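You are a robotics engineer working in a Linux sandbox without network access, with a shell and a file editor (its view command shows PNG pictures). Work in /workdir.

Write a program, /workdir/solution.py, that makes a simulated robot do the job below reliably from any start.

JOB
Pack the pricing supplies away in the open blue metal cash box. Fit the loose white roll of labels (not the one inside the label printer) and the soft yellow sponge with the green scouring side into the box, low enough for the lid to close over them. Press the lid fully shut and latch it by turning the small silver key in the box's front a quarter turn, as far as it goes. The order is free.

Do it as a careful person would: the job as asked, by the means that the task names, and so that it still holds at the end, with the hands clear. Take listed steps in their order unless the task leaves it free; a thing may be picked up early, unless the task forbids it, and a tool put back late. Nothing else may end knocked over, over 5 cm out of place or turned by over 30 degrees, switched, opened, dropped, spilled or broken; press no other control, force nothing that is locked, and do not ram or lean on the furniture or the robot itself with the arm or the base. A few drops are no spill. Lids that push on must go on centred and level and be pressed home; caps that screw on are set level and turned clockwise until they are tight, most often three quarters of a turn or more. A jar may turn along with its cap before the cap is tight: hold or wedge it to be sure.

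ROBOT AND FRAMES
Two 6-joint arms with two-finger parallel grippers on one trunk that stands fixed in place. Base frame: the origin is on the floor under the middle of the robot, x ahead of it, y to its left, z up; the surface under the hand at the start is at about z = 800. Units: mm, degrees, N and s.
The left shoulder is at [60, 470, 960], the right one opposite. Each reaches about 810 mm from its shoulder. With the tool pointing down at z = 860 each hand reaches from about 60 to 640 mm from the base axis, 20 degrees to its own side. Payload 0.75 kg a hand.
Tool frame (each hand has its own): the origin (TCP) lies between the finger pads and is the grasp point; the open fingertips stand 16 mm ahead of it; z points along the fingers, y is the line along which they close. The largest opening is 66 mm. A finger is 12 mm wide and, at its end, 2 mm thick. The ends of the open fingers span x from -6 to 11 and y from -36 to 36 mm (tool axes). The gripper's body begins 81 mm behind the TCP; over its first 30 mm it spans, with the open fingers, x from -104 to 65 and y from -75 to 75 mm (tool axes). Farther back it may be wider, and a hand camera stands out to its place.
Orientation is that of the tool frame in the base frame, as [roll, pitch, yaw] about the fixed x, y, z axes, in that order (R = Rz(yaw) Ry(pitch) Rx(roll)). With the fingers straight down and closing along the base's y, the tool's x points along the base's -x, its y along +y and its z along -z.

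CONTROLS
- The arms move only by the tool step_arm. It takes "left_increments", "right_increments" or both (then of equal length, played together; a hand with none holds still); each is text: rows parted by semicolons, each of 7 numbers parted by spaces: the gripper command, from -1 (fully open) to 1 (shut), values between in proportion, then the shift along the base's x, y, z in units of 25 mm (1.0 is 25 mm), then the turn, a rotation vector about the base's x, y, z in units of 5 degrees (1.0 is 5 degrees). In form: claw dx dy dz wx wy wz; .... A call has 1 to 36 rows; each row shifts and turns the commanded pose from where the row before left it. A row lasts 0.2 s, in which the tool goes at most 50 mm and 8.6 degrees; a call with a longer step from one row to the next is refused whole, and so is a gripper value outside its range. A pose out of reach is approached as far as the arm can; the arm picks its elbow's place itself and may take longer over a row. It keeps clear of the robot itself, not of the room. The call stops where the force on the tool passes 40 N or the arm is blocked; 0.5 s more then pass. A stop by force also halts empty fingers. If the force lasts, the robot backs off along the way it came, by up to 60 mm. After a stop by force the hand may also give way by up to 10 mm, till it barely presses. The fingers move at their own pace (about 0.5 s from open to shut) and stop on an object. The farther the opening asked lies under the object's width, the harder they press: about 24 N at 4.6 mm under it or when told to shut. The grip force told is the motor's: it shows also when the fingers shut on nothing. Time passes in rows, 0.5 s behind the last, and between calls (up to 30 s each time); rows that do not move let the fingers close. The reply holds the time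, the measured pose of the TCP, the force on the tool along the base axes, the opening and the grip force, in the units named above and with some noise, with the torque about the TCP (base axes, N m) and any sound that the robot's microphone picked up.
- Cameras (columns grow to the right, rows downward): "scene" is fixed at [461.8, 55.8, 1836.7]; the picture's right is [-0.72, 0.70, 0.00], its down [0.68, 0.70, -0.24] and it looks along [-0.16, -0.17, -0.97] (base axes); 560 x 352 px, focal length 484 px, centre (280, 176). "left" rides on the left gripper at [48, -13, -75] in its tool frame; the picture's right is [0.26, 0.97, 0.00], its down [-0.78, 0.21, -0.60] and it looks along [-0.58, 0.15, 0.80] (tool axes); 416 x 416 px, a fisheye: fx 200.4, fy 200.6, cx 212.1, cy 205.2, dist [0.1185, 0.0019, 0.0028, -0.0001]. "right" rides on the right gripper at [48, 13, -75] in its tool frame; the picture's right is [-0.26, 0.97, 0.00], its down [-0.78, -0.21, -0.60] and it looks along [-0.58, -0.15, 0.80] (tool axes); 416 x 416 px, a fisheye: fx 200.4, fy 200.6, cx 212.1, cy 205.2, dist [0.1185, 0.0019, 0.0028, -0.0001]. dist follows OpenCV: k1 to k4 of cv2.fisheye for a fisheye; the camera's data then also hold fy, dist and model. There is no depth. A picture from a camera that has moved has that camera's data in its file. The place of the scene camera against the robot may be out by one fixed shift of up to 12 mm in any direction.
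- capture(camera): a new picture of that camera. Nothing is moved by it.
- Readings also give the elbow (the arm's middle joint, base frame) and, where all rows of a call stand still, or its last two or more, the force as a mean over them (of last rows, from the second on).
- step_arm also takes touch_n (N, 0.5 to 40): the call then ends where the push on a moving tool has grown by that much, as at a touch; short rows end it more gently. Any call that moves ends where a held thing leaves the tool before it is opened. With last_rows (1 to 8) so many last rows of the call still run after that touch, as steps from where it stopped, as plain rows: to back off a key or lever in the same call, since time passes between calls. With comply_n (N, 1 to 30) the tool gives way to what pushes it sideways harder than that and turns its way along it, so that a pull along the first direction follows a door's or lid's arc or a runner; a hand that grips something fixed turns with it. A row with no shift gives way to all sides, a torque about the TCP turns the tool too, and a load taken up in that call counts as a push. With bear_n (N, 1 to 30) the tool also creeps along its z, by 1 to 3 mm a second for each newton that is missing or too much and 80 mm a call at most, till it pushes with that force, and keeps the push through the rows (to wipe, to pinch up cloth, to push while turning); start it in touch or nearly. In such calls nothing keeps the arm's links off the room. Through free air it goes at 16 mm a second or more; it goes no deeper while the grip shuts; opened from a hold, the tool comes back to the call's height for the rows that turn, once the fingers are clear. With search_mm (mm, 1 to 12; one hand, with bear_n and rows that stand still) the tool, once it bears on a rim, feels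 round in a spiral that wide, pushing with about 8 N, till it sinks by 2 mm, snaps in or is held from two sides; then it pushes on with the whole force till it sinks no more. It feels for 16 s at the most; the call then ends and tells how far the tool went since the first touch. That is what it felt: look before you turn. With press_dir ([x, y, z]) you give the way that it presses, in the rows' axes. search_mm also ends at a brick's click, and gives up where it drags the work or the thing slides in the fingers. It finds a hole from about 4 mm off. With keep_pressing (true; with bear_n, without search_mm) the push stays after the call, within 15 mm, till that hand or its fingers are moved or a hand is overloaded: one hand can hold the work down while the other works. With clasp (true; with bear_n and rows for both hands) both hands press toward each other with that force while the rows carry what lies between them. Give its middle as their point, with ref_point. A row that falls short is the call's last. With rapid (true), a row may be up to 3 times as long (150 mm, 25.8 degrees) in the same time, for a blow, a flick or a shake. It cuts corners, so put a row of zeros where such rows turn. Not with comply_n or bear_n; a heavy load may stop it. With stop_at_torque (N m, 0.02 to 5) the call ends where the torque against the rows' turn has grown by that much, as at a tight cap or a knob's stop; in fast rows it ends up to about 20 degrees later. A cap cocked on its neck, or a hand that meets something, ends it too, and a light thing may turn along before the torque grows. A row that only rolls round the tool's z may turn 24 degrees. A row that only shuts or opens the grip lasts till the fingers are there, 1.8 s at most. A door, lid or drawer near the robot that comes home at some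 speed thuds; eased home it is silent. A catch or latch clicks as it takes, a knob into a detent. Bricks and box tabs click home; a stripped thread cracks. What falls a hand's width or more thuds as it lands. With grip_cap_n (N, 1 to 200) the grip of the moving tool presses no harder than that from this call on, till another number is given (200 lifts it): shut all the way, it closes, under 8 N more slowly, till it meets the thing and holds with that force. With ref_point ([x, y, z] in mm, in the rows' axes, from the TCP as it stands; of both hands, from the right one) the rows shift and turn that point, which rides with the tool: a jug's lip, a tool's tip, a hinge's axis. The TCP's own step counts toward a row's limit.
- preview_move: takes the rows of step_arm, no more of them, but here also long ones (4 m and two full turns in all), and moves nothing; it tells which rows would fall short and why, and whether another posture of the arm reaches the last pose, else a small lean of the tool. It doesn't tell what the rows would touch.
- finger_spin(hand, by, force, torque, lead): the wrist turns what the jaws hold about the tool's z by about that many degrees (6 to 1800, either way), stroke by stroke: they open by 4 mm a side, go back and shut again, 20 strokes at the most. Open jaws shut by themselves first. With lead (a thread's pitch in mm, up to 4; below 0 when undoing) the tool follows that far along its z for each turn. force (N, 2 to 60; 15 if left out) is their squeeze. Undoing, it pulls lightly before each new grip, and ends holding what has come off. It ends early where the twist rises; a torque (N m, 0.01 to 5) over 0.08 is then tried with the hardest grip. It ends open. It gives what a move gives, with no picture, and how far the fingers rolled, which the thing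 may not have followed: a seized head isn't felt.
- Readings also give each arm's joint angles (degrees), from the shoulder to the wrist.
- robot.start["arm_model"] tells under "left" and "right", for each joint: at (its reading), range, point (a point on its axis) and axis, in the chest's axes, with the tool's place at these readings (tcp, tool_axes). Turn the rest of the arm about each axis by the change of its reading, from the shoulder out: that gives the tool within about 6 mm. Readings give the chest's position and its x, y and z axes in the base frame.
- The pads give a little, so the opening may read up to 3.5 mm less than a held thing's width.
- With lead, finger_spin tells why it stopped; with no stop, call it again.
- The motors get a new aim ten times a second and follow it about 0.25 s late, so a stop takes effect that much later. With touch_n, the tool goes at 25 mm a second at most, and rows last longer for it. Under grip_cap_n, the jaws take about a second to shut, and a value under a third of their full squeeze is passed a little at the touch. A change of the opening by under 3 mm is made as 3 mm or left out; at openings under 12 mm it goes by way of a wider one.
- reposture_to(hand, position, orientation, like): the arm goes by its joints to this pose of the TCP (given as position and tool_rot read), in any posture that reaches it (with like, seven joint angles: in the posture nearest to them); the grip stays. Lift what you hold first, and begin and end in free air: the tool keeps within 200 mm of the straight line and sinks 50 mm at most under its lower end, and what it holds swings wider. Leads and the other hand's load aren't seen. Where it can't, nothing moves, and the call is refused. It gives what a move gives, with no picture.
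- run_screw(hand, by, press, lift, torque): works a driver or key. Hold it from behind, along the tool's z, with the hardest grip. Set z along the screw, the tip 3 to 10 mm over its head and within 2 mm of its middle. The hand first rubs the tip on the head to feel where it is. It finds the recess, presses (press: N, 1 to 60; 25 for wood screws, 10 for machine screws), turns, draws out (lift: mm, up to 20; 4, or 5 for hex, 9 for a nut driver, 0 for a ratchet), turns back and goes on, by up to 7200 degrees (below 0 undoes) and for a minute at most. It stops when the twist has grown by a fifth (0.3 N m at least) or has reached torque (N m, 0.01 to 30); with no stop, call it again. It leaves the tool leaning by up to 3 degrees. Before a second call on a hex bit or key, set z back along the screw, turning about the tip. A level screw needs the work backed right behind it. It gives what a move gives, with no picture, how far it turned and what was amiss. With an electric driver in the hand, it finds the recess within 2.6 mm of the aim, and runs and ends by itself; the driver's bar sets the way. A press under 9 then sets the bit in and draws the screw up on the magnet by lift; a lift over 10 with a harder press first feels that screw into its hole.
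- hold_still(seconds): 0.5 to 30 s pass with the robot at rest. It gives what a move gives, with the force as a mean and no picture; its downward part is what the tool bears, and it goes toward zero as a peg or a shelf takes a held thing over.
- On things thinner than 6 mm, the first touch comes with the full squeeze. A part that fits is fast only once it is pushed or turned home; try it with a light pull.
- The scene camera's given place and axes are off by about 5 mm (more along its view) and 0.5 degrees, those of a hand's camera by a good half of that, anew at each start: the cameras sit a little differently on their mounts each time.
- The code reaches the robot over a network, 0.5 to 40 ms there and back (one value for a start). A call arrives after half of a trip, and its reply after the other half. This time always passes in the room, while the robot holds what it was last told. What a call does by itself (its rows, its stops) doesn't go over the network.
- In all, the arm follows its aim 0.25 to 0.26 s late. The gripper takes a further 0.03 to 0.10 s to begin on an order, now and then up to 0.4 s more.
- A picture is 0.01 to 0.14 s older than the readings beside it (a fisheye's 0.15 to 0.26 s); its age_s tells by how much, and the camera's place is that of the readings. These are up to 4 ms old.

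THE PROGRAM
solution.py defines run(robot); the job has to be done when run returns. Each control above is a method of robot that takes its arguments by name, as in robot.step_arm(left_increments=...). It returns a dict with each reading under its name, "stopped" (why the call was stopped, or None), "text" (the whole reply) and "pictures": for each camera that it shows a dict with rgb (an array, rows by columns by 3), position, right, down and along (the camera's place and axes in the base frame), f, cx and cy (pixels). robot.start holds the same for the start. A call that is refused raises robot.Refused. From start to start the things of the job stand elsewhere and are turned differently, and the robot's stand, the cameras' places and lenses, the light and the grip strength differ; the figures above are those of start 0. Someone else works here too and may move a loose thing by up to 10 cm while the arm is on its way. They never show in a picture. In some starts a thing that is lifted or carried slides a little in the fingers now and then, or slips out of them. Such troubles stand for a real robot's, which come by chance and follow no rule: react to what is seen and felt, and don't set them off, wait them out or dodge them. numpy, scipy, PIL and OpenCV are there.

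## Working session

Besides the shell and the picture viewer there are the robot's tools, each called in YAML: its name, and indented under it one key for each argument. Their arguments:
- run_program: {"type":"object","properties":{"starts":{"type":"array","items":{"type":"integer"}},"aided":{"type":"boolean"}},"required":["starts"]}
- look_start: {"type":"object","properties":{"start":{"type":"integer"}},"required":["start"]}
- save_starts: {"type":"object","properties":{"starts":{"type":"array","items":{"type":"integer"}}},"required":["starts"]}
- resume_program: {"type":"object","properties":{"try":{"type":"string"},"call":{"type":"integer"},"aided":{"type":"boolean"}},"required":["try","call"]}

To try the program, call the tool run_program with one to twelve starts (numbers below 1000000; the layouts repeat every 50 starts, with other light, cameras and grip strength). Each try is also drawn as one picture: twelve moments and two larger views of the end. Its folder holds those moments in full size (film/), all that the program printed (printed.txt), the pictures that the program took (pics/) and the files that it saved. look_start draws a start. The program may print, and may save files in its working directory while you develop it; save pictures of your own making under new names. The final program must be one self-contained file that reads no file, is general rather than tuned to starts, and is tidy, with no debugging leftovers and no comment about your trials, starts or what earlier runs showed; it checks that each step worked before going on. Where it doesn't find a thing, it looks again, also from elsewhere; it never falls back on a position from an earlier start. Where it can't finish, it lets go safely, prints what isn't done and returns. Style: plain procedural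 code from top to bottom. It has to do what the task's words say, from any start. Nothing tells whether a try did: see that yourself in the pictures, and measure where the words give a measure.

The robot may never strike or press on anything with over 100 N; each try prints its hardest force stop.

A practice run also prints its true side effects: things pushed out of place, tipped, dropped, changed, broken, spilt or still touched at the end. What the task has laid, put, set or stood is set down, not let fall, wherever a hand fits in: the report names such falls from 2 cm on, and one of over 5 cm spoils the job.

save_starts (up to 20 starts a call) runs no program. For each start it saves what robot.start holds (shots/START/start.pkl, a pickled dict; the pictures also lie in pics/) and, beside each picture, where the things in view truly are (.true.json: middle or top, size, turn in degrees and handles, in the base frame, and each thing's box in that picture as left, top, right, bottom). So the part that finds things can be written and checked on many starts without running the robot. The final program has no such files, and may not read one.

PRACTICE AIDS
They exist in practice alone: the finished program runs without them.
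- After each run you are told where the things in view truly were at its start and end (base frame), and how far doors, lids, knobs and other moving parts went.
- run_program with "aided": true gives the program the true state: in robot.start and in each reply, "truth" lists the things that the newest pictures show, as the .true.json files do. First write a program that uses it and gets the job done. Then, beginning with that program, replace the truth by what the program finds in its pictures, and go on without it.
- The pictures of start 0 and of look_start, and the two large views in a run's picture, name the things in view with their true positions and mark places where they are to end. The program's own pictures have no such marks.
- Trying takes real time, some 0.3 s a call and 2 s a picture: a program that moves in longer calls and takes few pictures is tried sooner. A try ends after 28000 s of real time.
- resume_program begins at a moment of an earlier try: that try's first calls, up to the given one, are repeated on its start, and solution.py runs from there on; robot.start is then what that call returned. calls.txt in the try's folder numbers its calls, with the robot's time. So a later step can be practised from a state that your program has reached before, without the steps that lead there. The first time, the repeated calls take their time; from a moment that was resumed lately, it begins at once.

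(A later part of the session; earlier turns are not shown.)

View /workdir/dev/a.png

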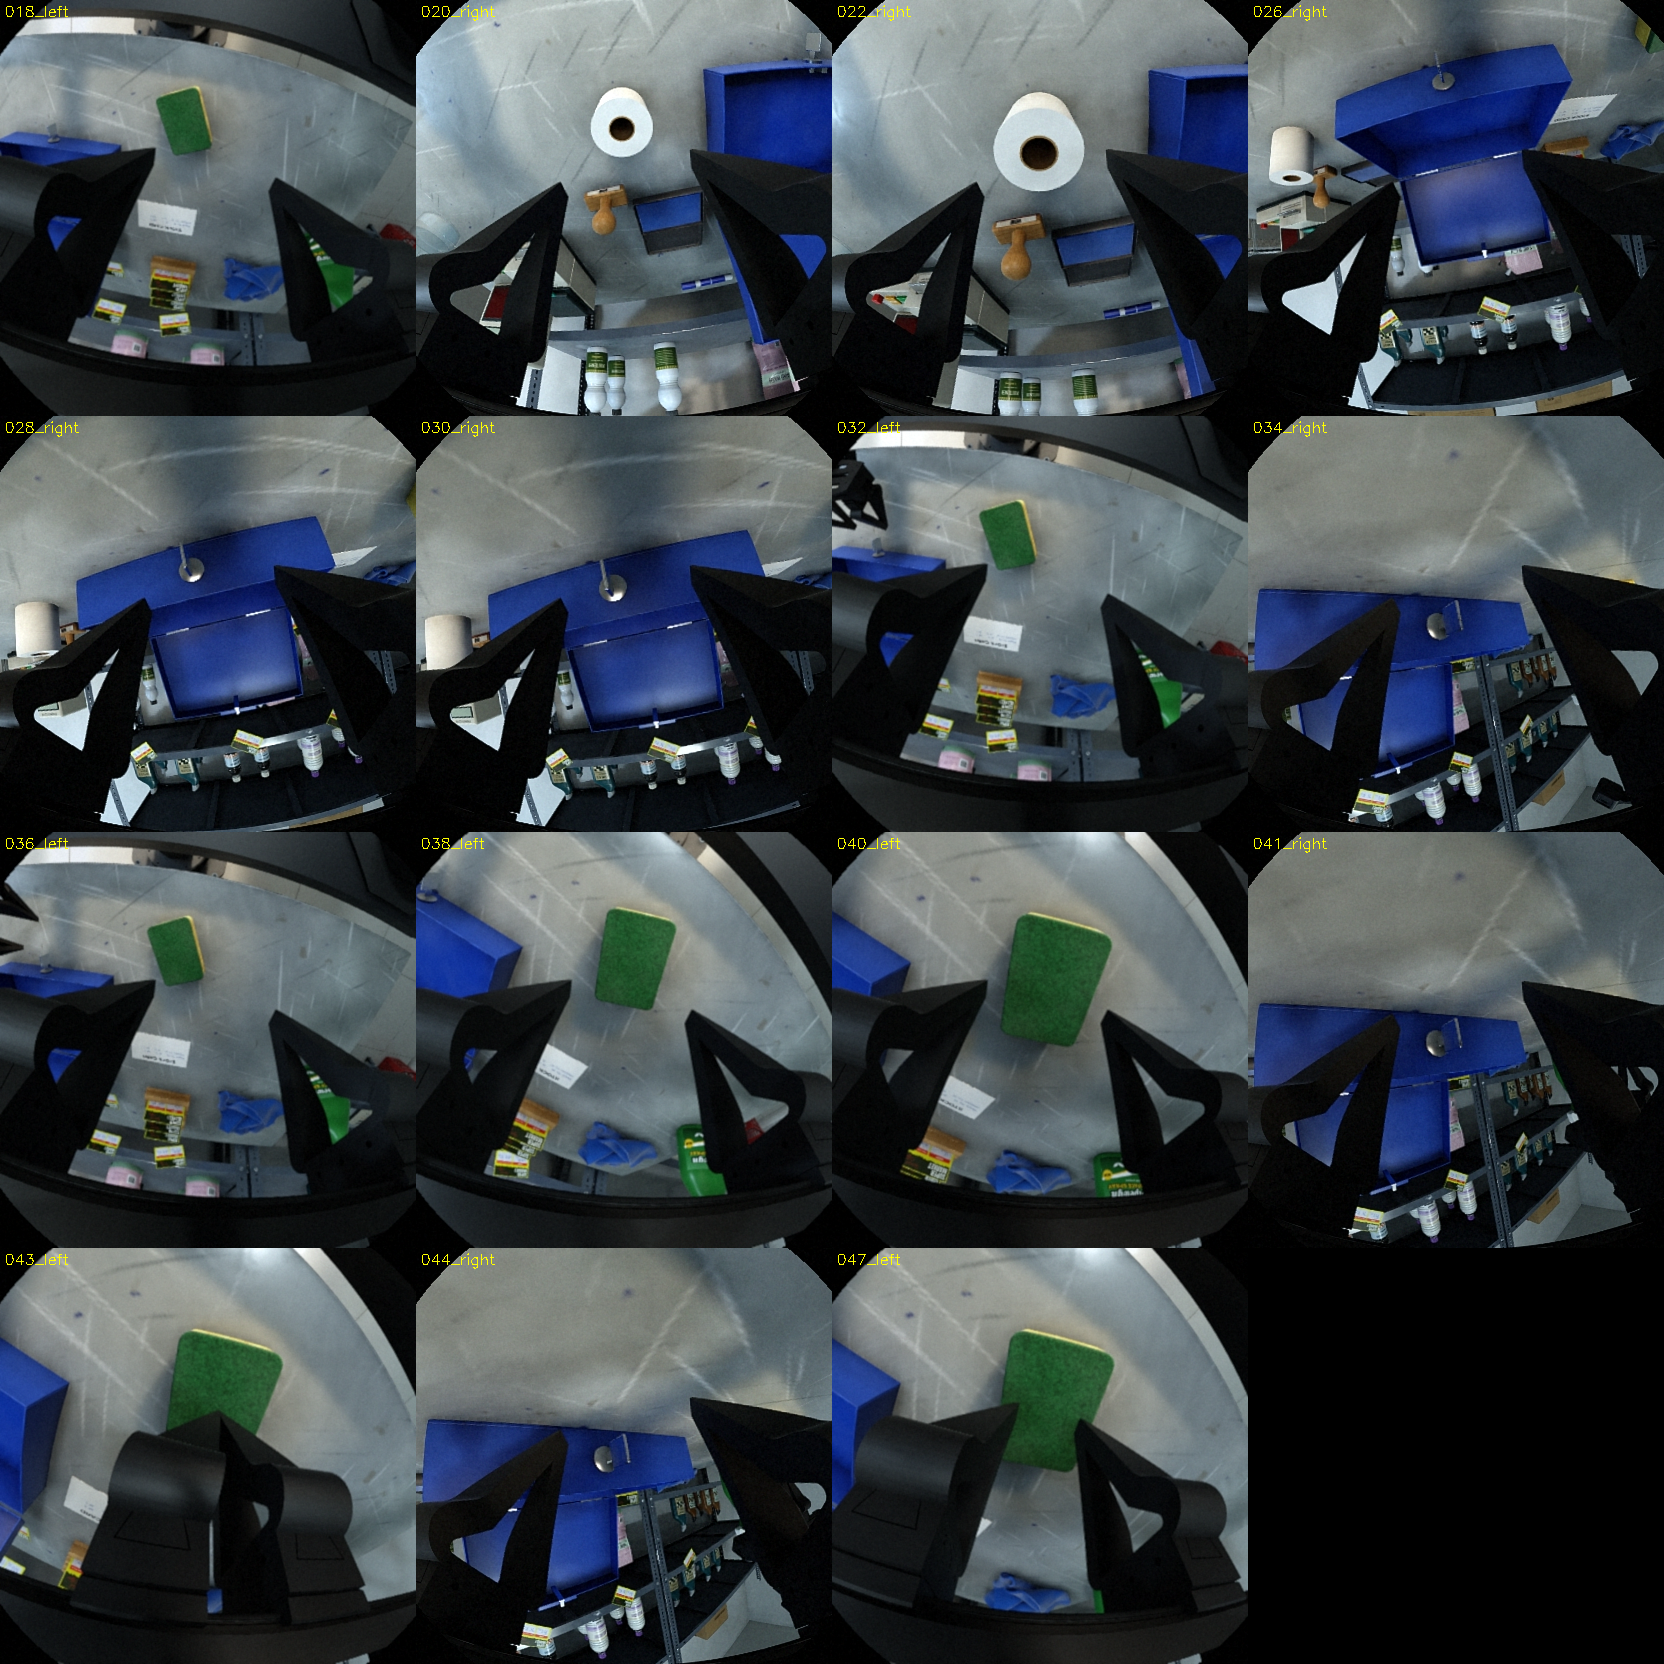

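```bash
cd /workdir; python3 - <<'E'
import cv2,numpy as np
def crop(f,x,y,w):
    im=cv2.imread(f); im=cv2.copyMakeBorder(im,0,100,0,100,0)[y:y+w,x:x+w]
    im=(255*(im/255.)**0.7).astype(np.uint8)
    return cv2.resize(im,(500,500),interpolation=cv2.INTER_CUBIC)
P='runs/003_start0/pics/'
a=[crop(P+'020_right.png',350,20,70),crop(P+'034_right.png',170,170,70),crop(P+'030_right.png',160,130,70)]
b=[crop(P+'031_scene.png',130,50,300),crop(P+'035_scene.png',130,50,300),crop(P+'032_left.png',0,30,130)]
cv2.imwrite('dev/a.png',np.vstack([np.hstack(a),np.hstack(b)]))
print(cv2.imread('runs/003_start0/film/08_22s.png').shape, cv2.imread('runs/003_start0/film.png').shape)
E
```

```text
(400, 640, 3) (1000, 1280, 3)
```

View /workdir/dev/a.png

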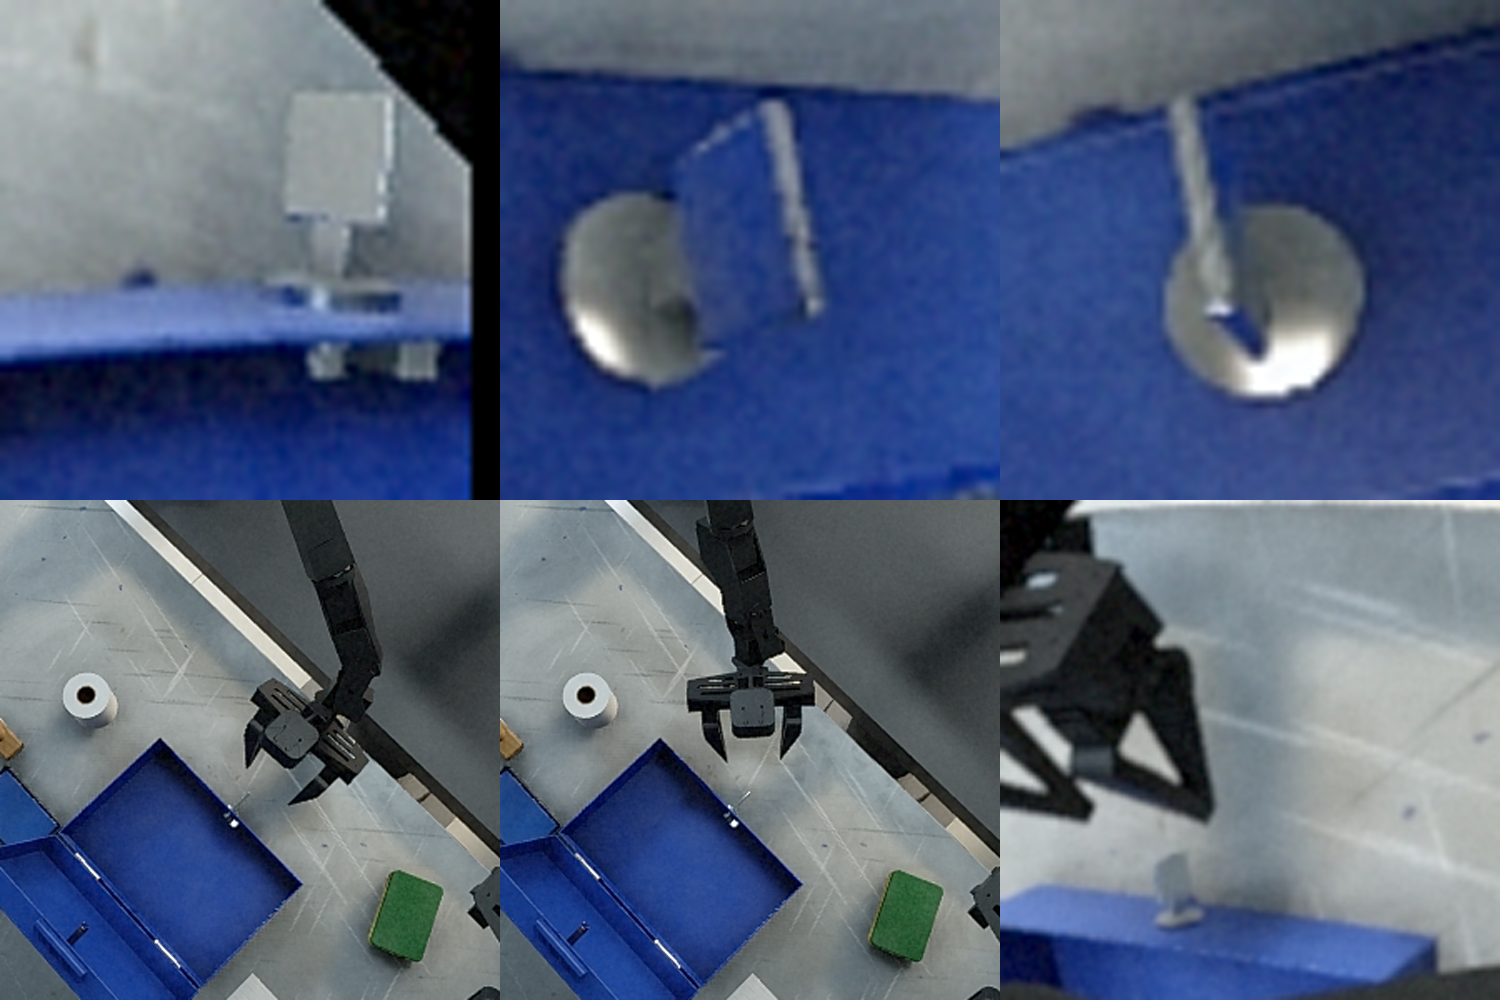

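View /workdir/runs/003_start0/film.png

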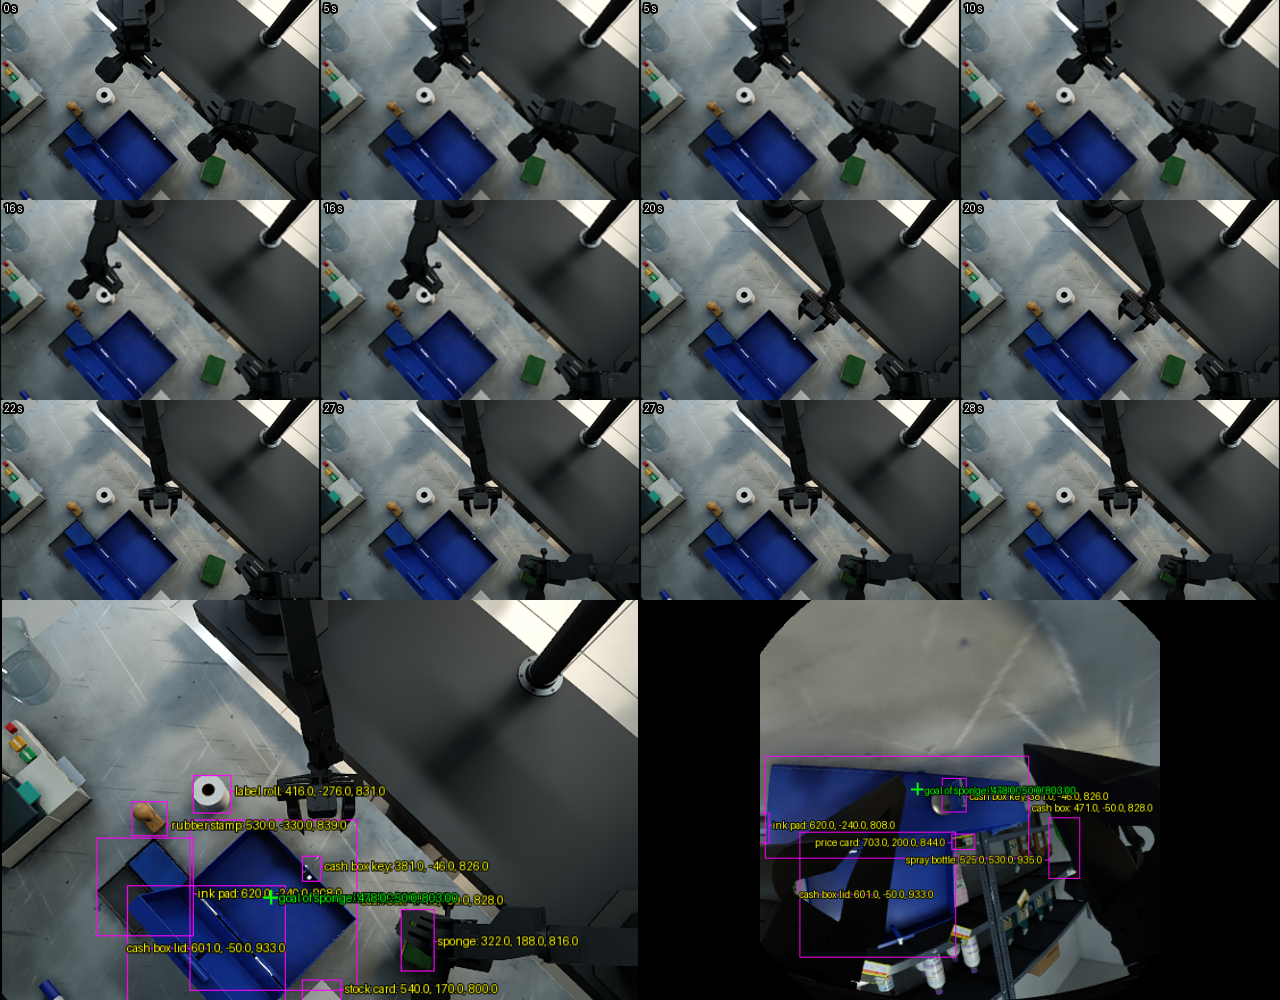

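```bash
cd /workdir; cat > dev/geo.py <<'E'
import numpy as np, cv2, pickle, json
from scipy.spatial.transform import Rotation as Rot
np.set_printoptions(precision=2, suppress=True, linewidth=170)
def campose(p):
    R=np.column_stack([p['right'],p['down'],p['along']]).astype(float); u,s,v=np.linalg.svd(R); return np.array(p['position'],float),u@v
def projc(p,X):
    if p.get('model')=='fisheye':
        r=np.hypot(X[...,0],X[...,1])+1e-9; t=np.arctan2(r,X[...,2]); k=p['dist']
        d=t*(1+k[0]*t**2+k[1]*t**4+k[2]*t**6+k[3]*t**8)/r
        return np.stack([p['cx']+p['f']*X[...,0]*d,p['cy']+p['fy']*X[...,1]*d],-1)
    return np.stack([p['cx']+p['f']*X[...,0]/X[...,2],p['cy']+p['f']*X[...,1]/X[...,2]],-1)
def proj(p,X,cp=None):
    c,R=cp or campose(p); return projc(p,(np.asarray(X,float)-c)@R)
def rayc(p,uv):
    uv=np.asarray(uv,float); x=(uv[...,0]-p['cx'])/p['f']; y=(uv[...,1]-p['cy'])/p.get('fy',p['f'])
    if p.get('model')=='fisheye':
        d=np.hypot(x,y)+1e-9; t=d.copy(); k=p['dist']
        for _ in range(12): t=t-(t*(1+k[0]*t**2+k[1]*t**4+k[2]*t**6+k[3]*t**8)-d)/(1+3*k[0]*t**2+5*k[1]*t**4+7*k[2]*t**6+9*k[3]*t**8)
        return np.stack([x/d*np.sin(t),y/d*np.sin(t),np.cos(t)],-1)
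    v=np.stack([x,y,np.ones_like(x)],-1); return v/np.linalg.norm(v,axis=-1,keepdims=True)
def lidpt(a,y,b,ang):
    s,c=np.sin(np.radians(ang)),np.cos(np.radians(ang))
    return [85-a*c+b*s,y,53+a*s+b*c]
def wire(ang=105,H=52,L=30):
    E=[]
    C=[(-85,-125),(-85,125),(85,125),(85,-125)]
    for i in range(4):
        a,b=C[i],C[(i+1)%4]
        E+=[([*a,0],[*b,0]),([*a,H],[*b,H]),([*a,0],[*a,H])]
        f=lambda q,h:lidpt(85-q[0],q[1],h,ang)
        E+=[(f(a,0),f(b,0)),(f(a,L),f(b,L)),(f(a,0),f(a,L))]
    K=[[-119,0,15],[-97,0,15],[-97,0,39],[-119,0,39]]
    E+=[(K[i],K[(i+1)%4]) for i in range(4)]
    return np.array(E,float)
def draw(p,segs,cp=None,s=2,im=None,col=(0,255,255)):
    if im is None: im=cv2.resize((255*(p['rgb'][:,:,::-1]/255.)**0.8).astype(np.uint8),None,fx=s,fy=s,interpolation=cv2.INTER_CUBIC)
    for a,b in segs:
        uv=proj(p,np.linspace(a,b,20),cp)
        cv2.polylines(im,[np.int32(((uv+.5)*s-.5)*16).clip(-1e6,1e6).astype(np.int32)],False,col,1,cv2.LINE_AA,4)
    return im
def loadlog(d):
    L=pickle.load(open(d+'/log.pkl','rb')); out=[]; last=None
    for tag,r in L:
        if 'clock' in r: last=r
        for c,p in r.get('pictures',{}).items(): out.append((tag,c,p,last))
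    return out
def grid(ims,n,f='dev/a.png'):
    h=max(i.shape[0] for i in ims); w=max(i.shape[1] for i in ims)
    ims=[cv2.copyMakeBorder(i,0,h-i.shape[0],0,w-i.shape[1],0) for i in ims]
    while len(ims)%n: ims.append(ims[0]*0)
    cv2.imwrite(f,np.vstack([np.hstack(ims[i:i+n]) for i in range(0,len(ims),n)]))
E
python3 - <<'E'
import sys; sys.path.insert(0,'dev')
from geo import *
P=loadlog('runs/003_start0')
for i,x in enumerate(P): print(i,x[0],x[1],end='; ')
W=wire()+[471,-50,800]
grid([draw(P[i][2],W,s=1.5)[:624,:624] for i in (0,1,2,6,8,11)],3)
E
```

```text
0 start scene; 1 start right; 2 start left; 3 snap  left; 4 snap  right; 5 snap  right; 6 snap  right; 7 snap  right; 8 snap  right; 9 snap  scene; 10 snap  left; 11 snap  right; 12 snap  scene; 13 snap  left; 14 snap  left; 15 snap  left; 16 snap  right; 17 snap  left; 18 snap  right; 19 snap  scene; 20 snap  left; 
```

View /workdir/dev/a.png

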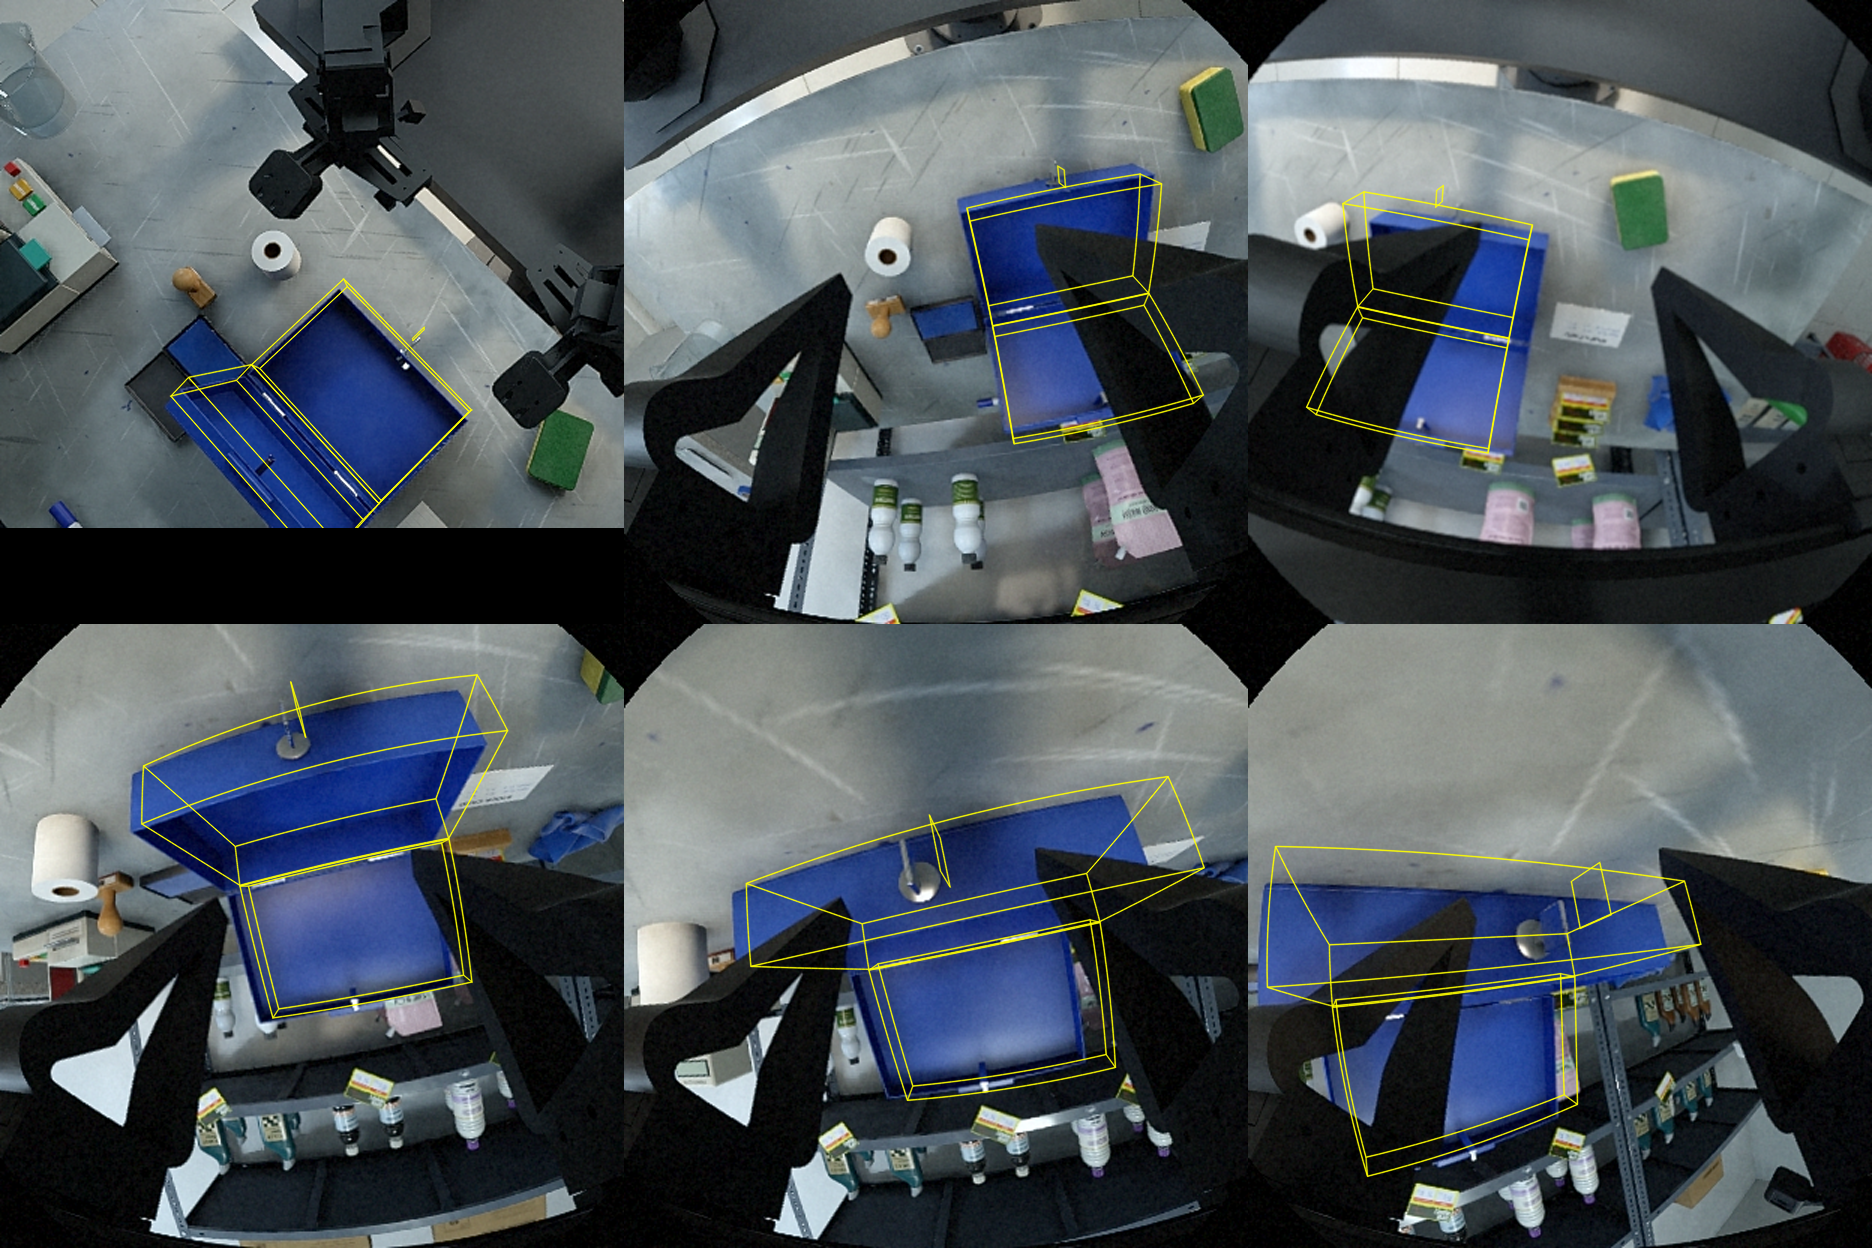

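```bash
cd /workdir; python3 - <<'E'
import sys; sys.path.insert(0,'dev')
from geo import *
ims=[]
for h,sg in (('right',1),('left',-1)):
    acc={1:[], -1:[]}; A=[]
    for s in range(30):
        d=pickle.load(open(f'shots/{s}/start.pkl','rb')); p=d['pictures'][h]
        t=np.array(d[h+'_position']); Rt=Rot.from_euler('xyz',d[h+'_tool_rot'],degrees=True).as_matrix()
        c,R=campose(p); ct=Rt.T@(c-t); Rc=Rt.T@R
        A.append([*ct,*Rc[:,2],*Rc[:,0],p['f'],p['fy'],p['cx'],p['cy'],*p['dist']])
        for side in (1,-1):
            X,Z=np.meshgrid(np.arange(-50,50,0.2),np.arange(25,-75,-0.2))
            P=np.stack([X,X*0+33*side,Z],-1)
            uv=proj(p,P,(ct,Rc)).astype(np.float32)
            im=cv2.remap(p['rgb'][:,:,::-1].copy(),uv[...,0],uv[...,1],cv2.INTER_LINEAR)
            acc[side].append(im)
    A=np.array(A); np.set_printoptions(precision=4); print(h,A.mean(0),'\n',A.std(0))
    for side in (1,-1):
        im=np.median(acc[side],0); im=(255*(im/255)**0.5).astype(np.uint8)
        for v in range(0,500,50): cv2.line(im,(v,0),(v,499),(0,200,255) if v==250 else (0,110,110),1)
        for v in range(25,500,50): cv2.line(im,(0,v),(499,v),(0,200,255) if v==125 else (0,110,110),1)
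        ims.append(im)
grid(ims,4)
E
```

```text
right [ 48.1754  12.8212 -75.4053  -0.5767  -0.1531   0.8025  -0.2564   0.9666   0.0002 200.4    200.6    212.1    205.2      0.1185   0.0019   0.0028  -0.0001] 
 [0.3178 0.3325 0.1857 0.0008 0.0009 0.0006 0.001  0.0003 0.0011 0.     0.     0.     0.     0.     0.     0.     0.    ]
left [ 48.2444 -12.7057 -74.3021  -0.577    0.1526   0.8024   0.2558   0.9667   0.     200.4    200.6    212.1    205.2      0.1185   0.0019   0.0028  -0.0001] 
 [0.5899 0.5533 0.1503 0.0008 0.001  0.0005 0.001  0.0003 0.0011 0.     0.     0.     0.     0.     0.     0.     0.    ]
```

View /workdir/dev/a.png

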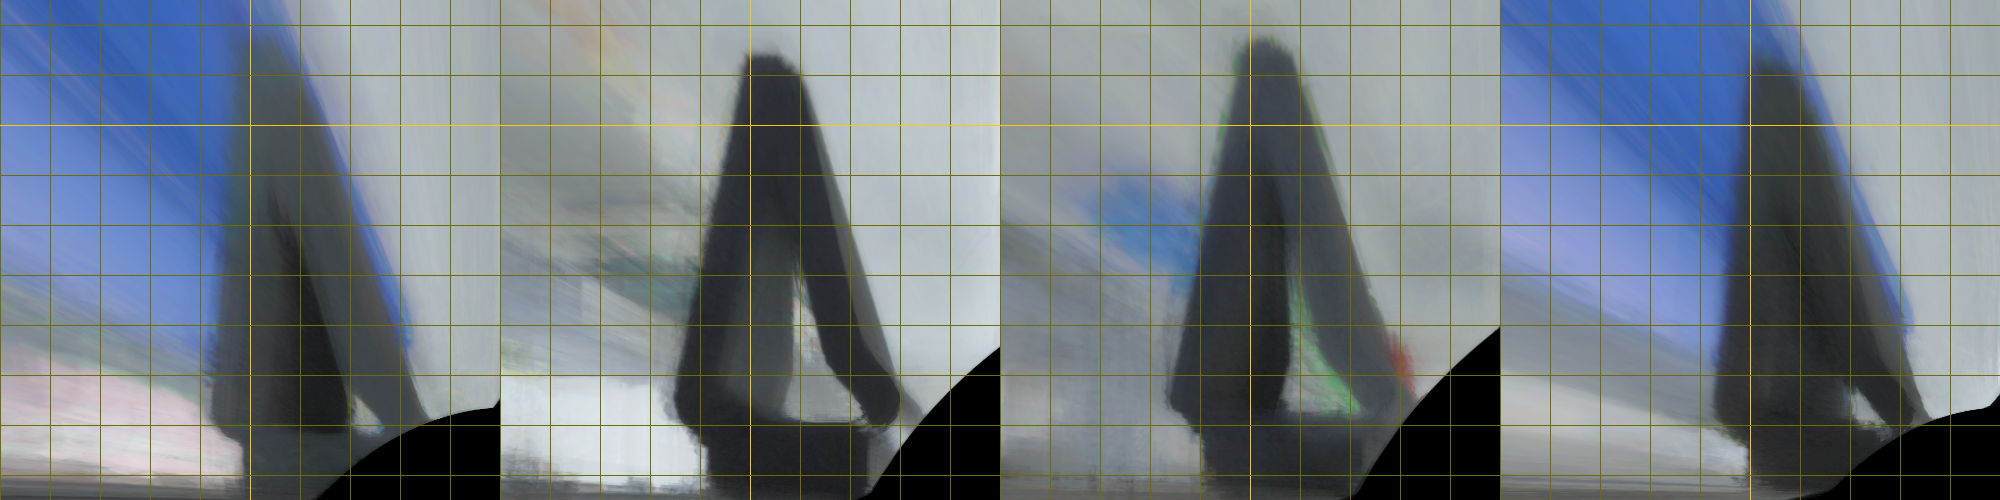

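```bash
cd /workdir; python3 - <<'E'
import sys; sys.path.insert(0,'dev')
from geo import *
ims=[]
for s,c in [(1,'right'),(4,'left'),(6,'right'),(9,'left'),(22,'scene'),(22,'right'),(16,'scene'),(25,'left')]:
    p=pickle.load(open(f'shots/{s}/start.pkl','rb'))['pictures'][c]
    im=cv2.GaussianBlur(p['rgb'].astype(np.float32),(0,0),0.7); R,G,B=im[...,0],im[...,1],im[...,2]
    f=((B-G)-0.5*np.abs(G-R))/(B+25)
    g=cv2.applyColorMap(np.clip(f*400,0,255).astype(np.uint8),cv2.COLORMAP_TURBO)
    ims+= [p['rgb'][:416,-416:,::-1].copy(),g[:416,-416:]]
grid(ims,4)
E
```

```text
(no output)
```

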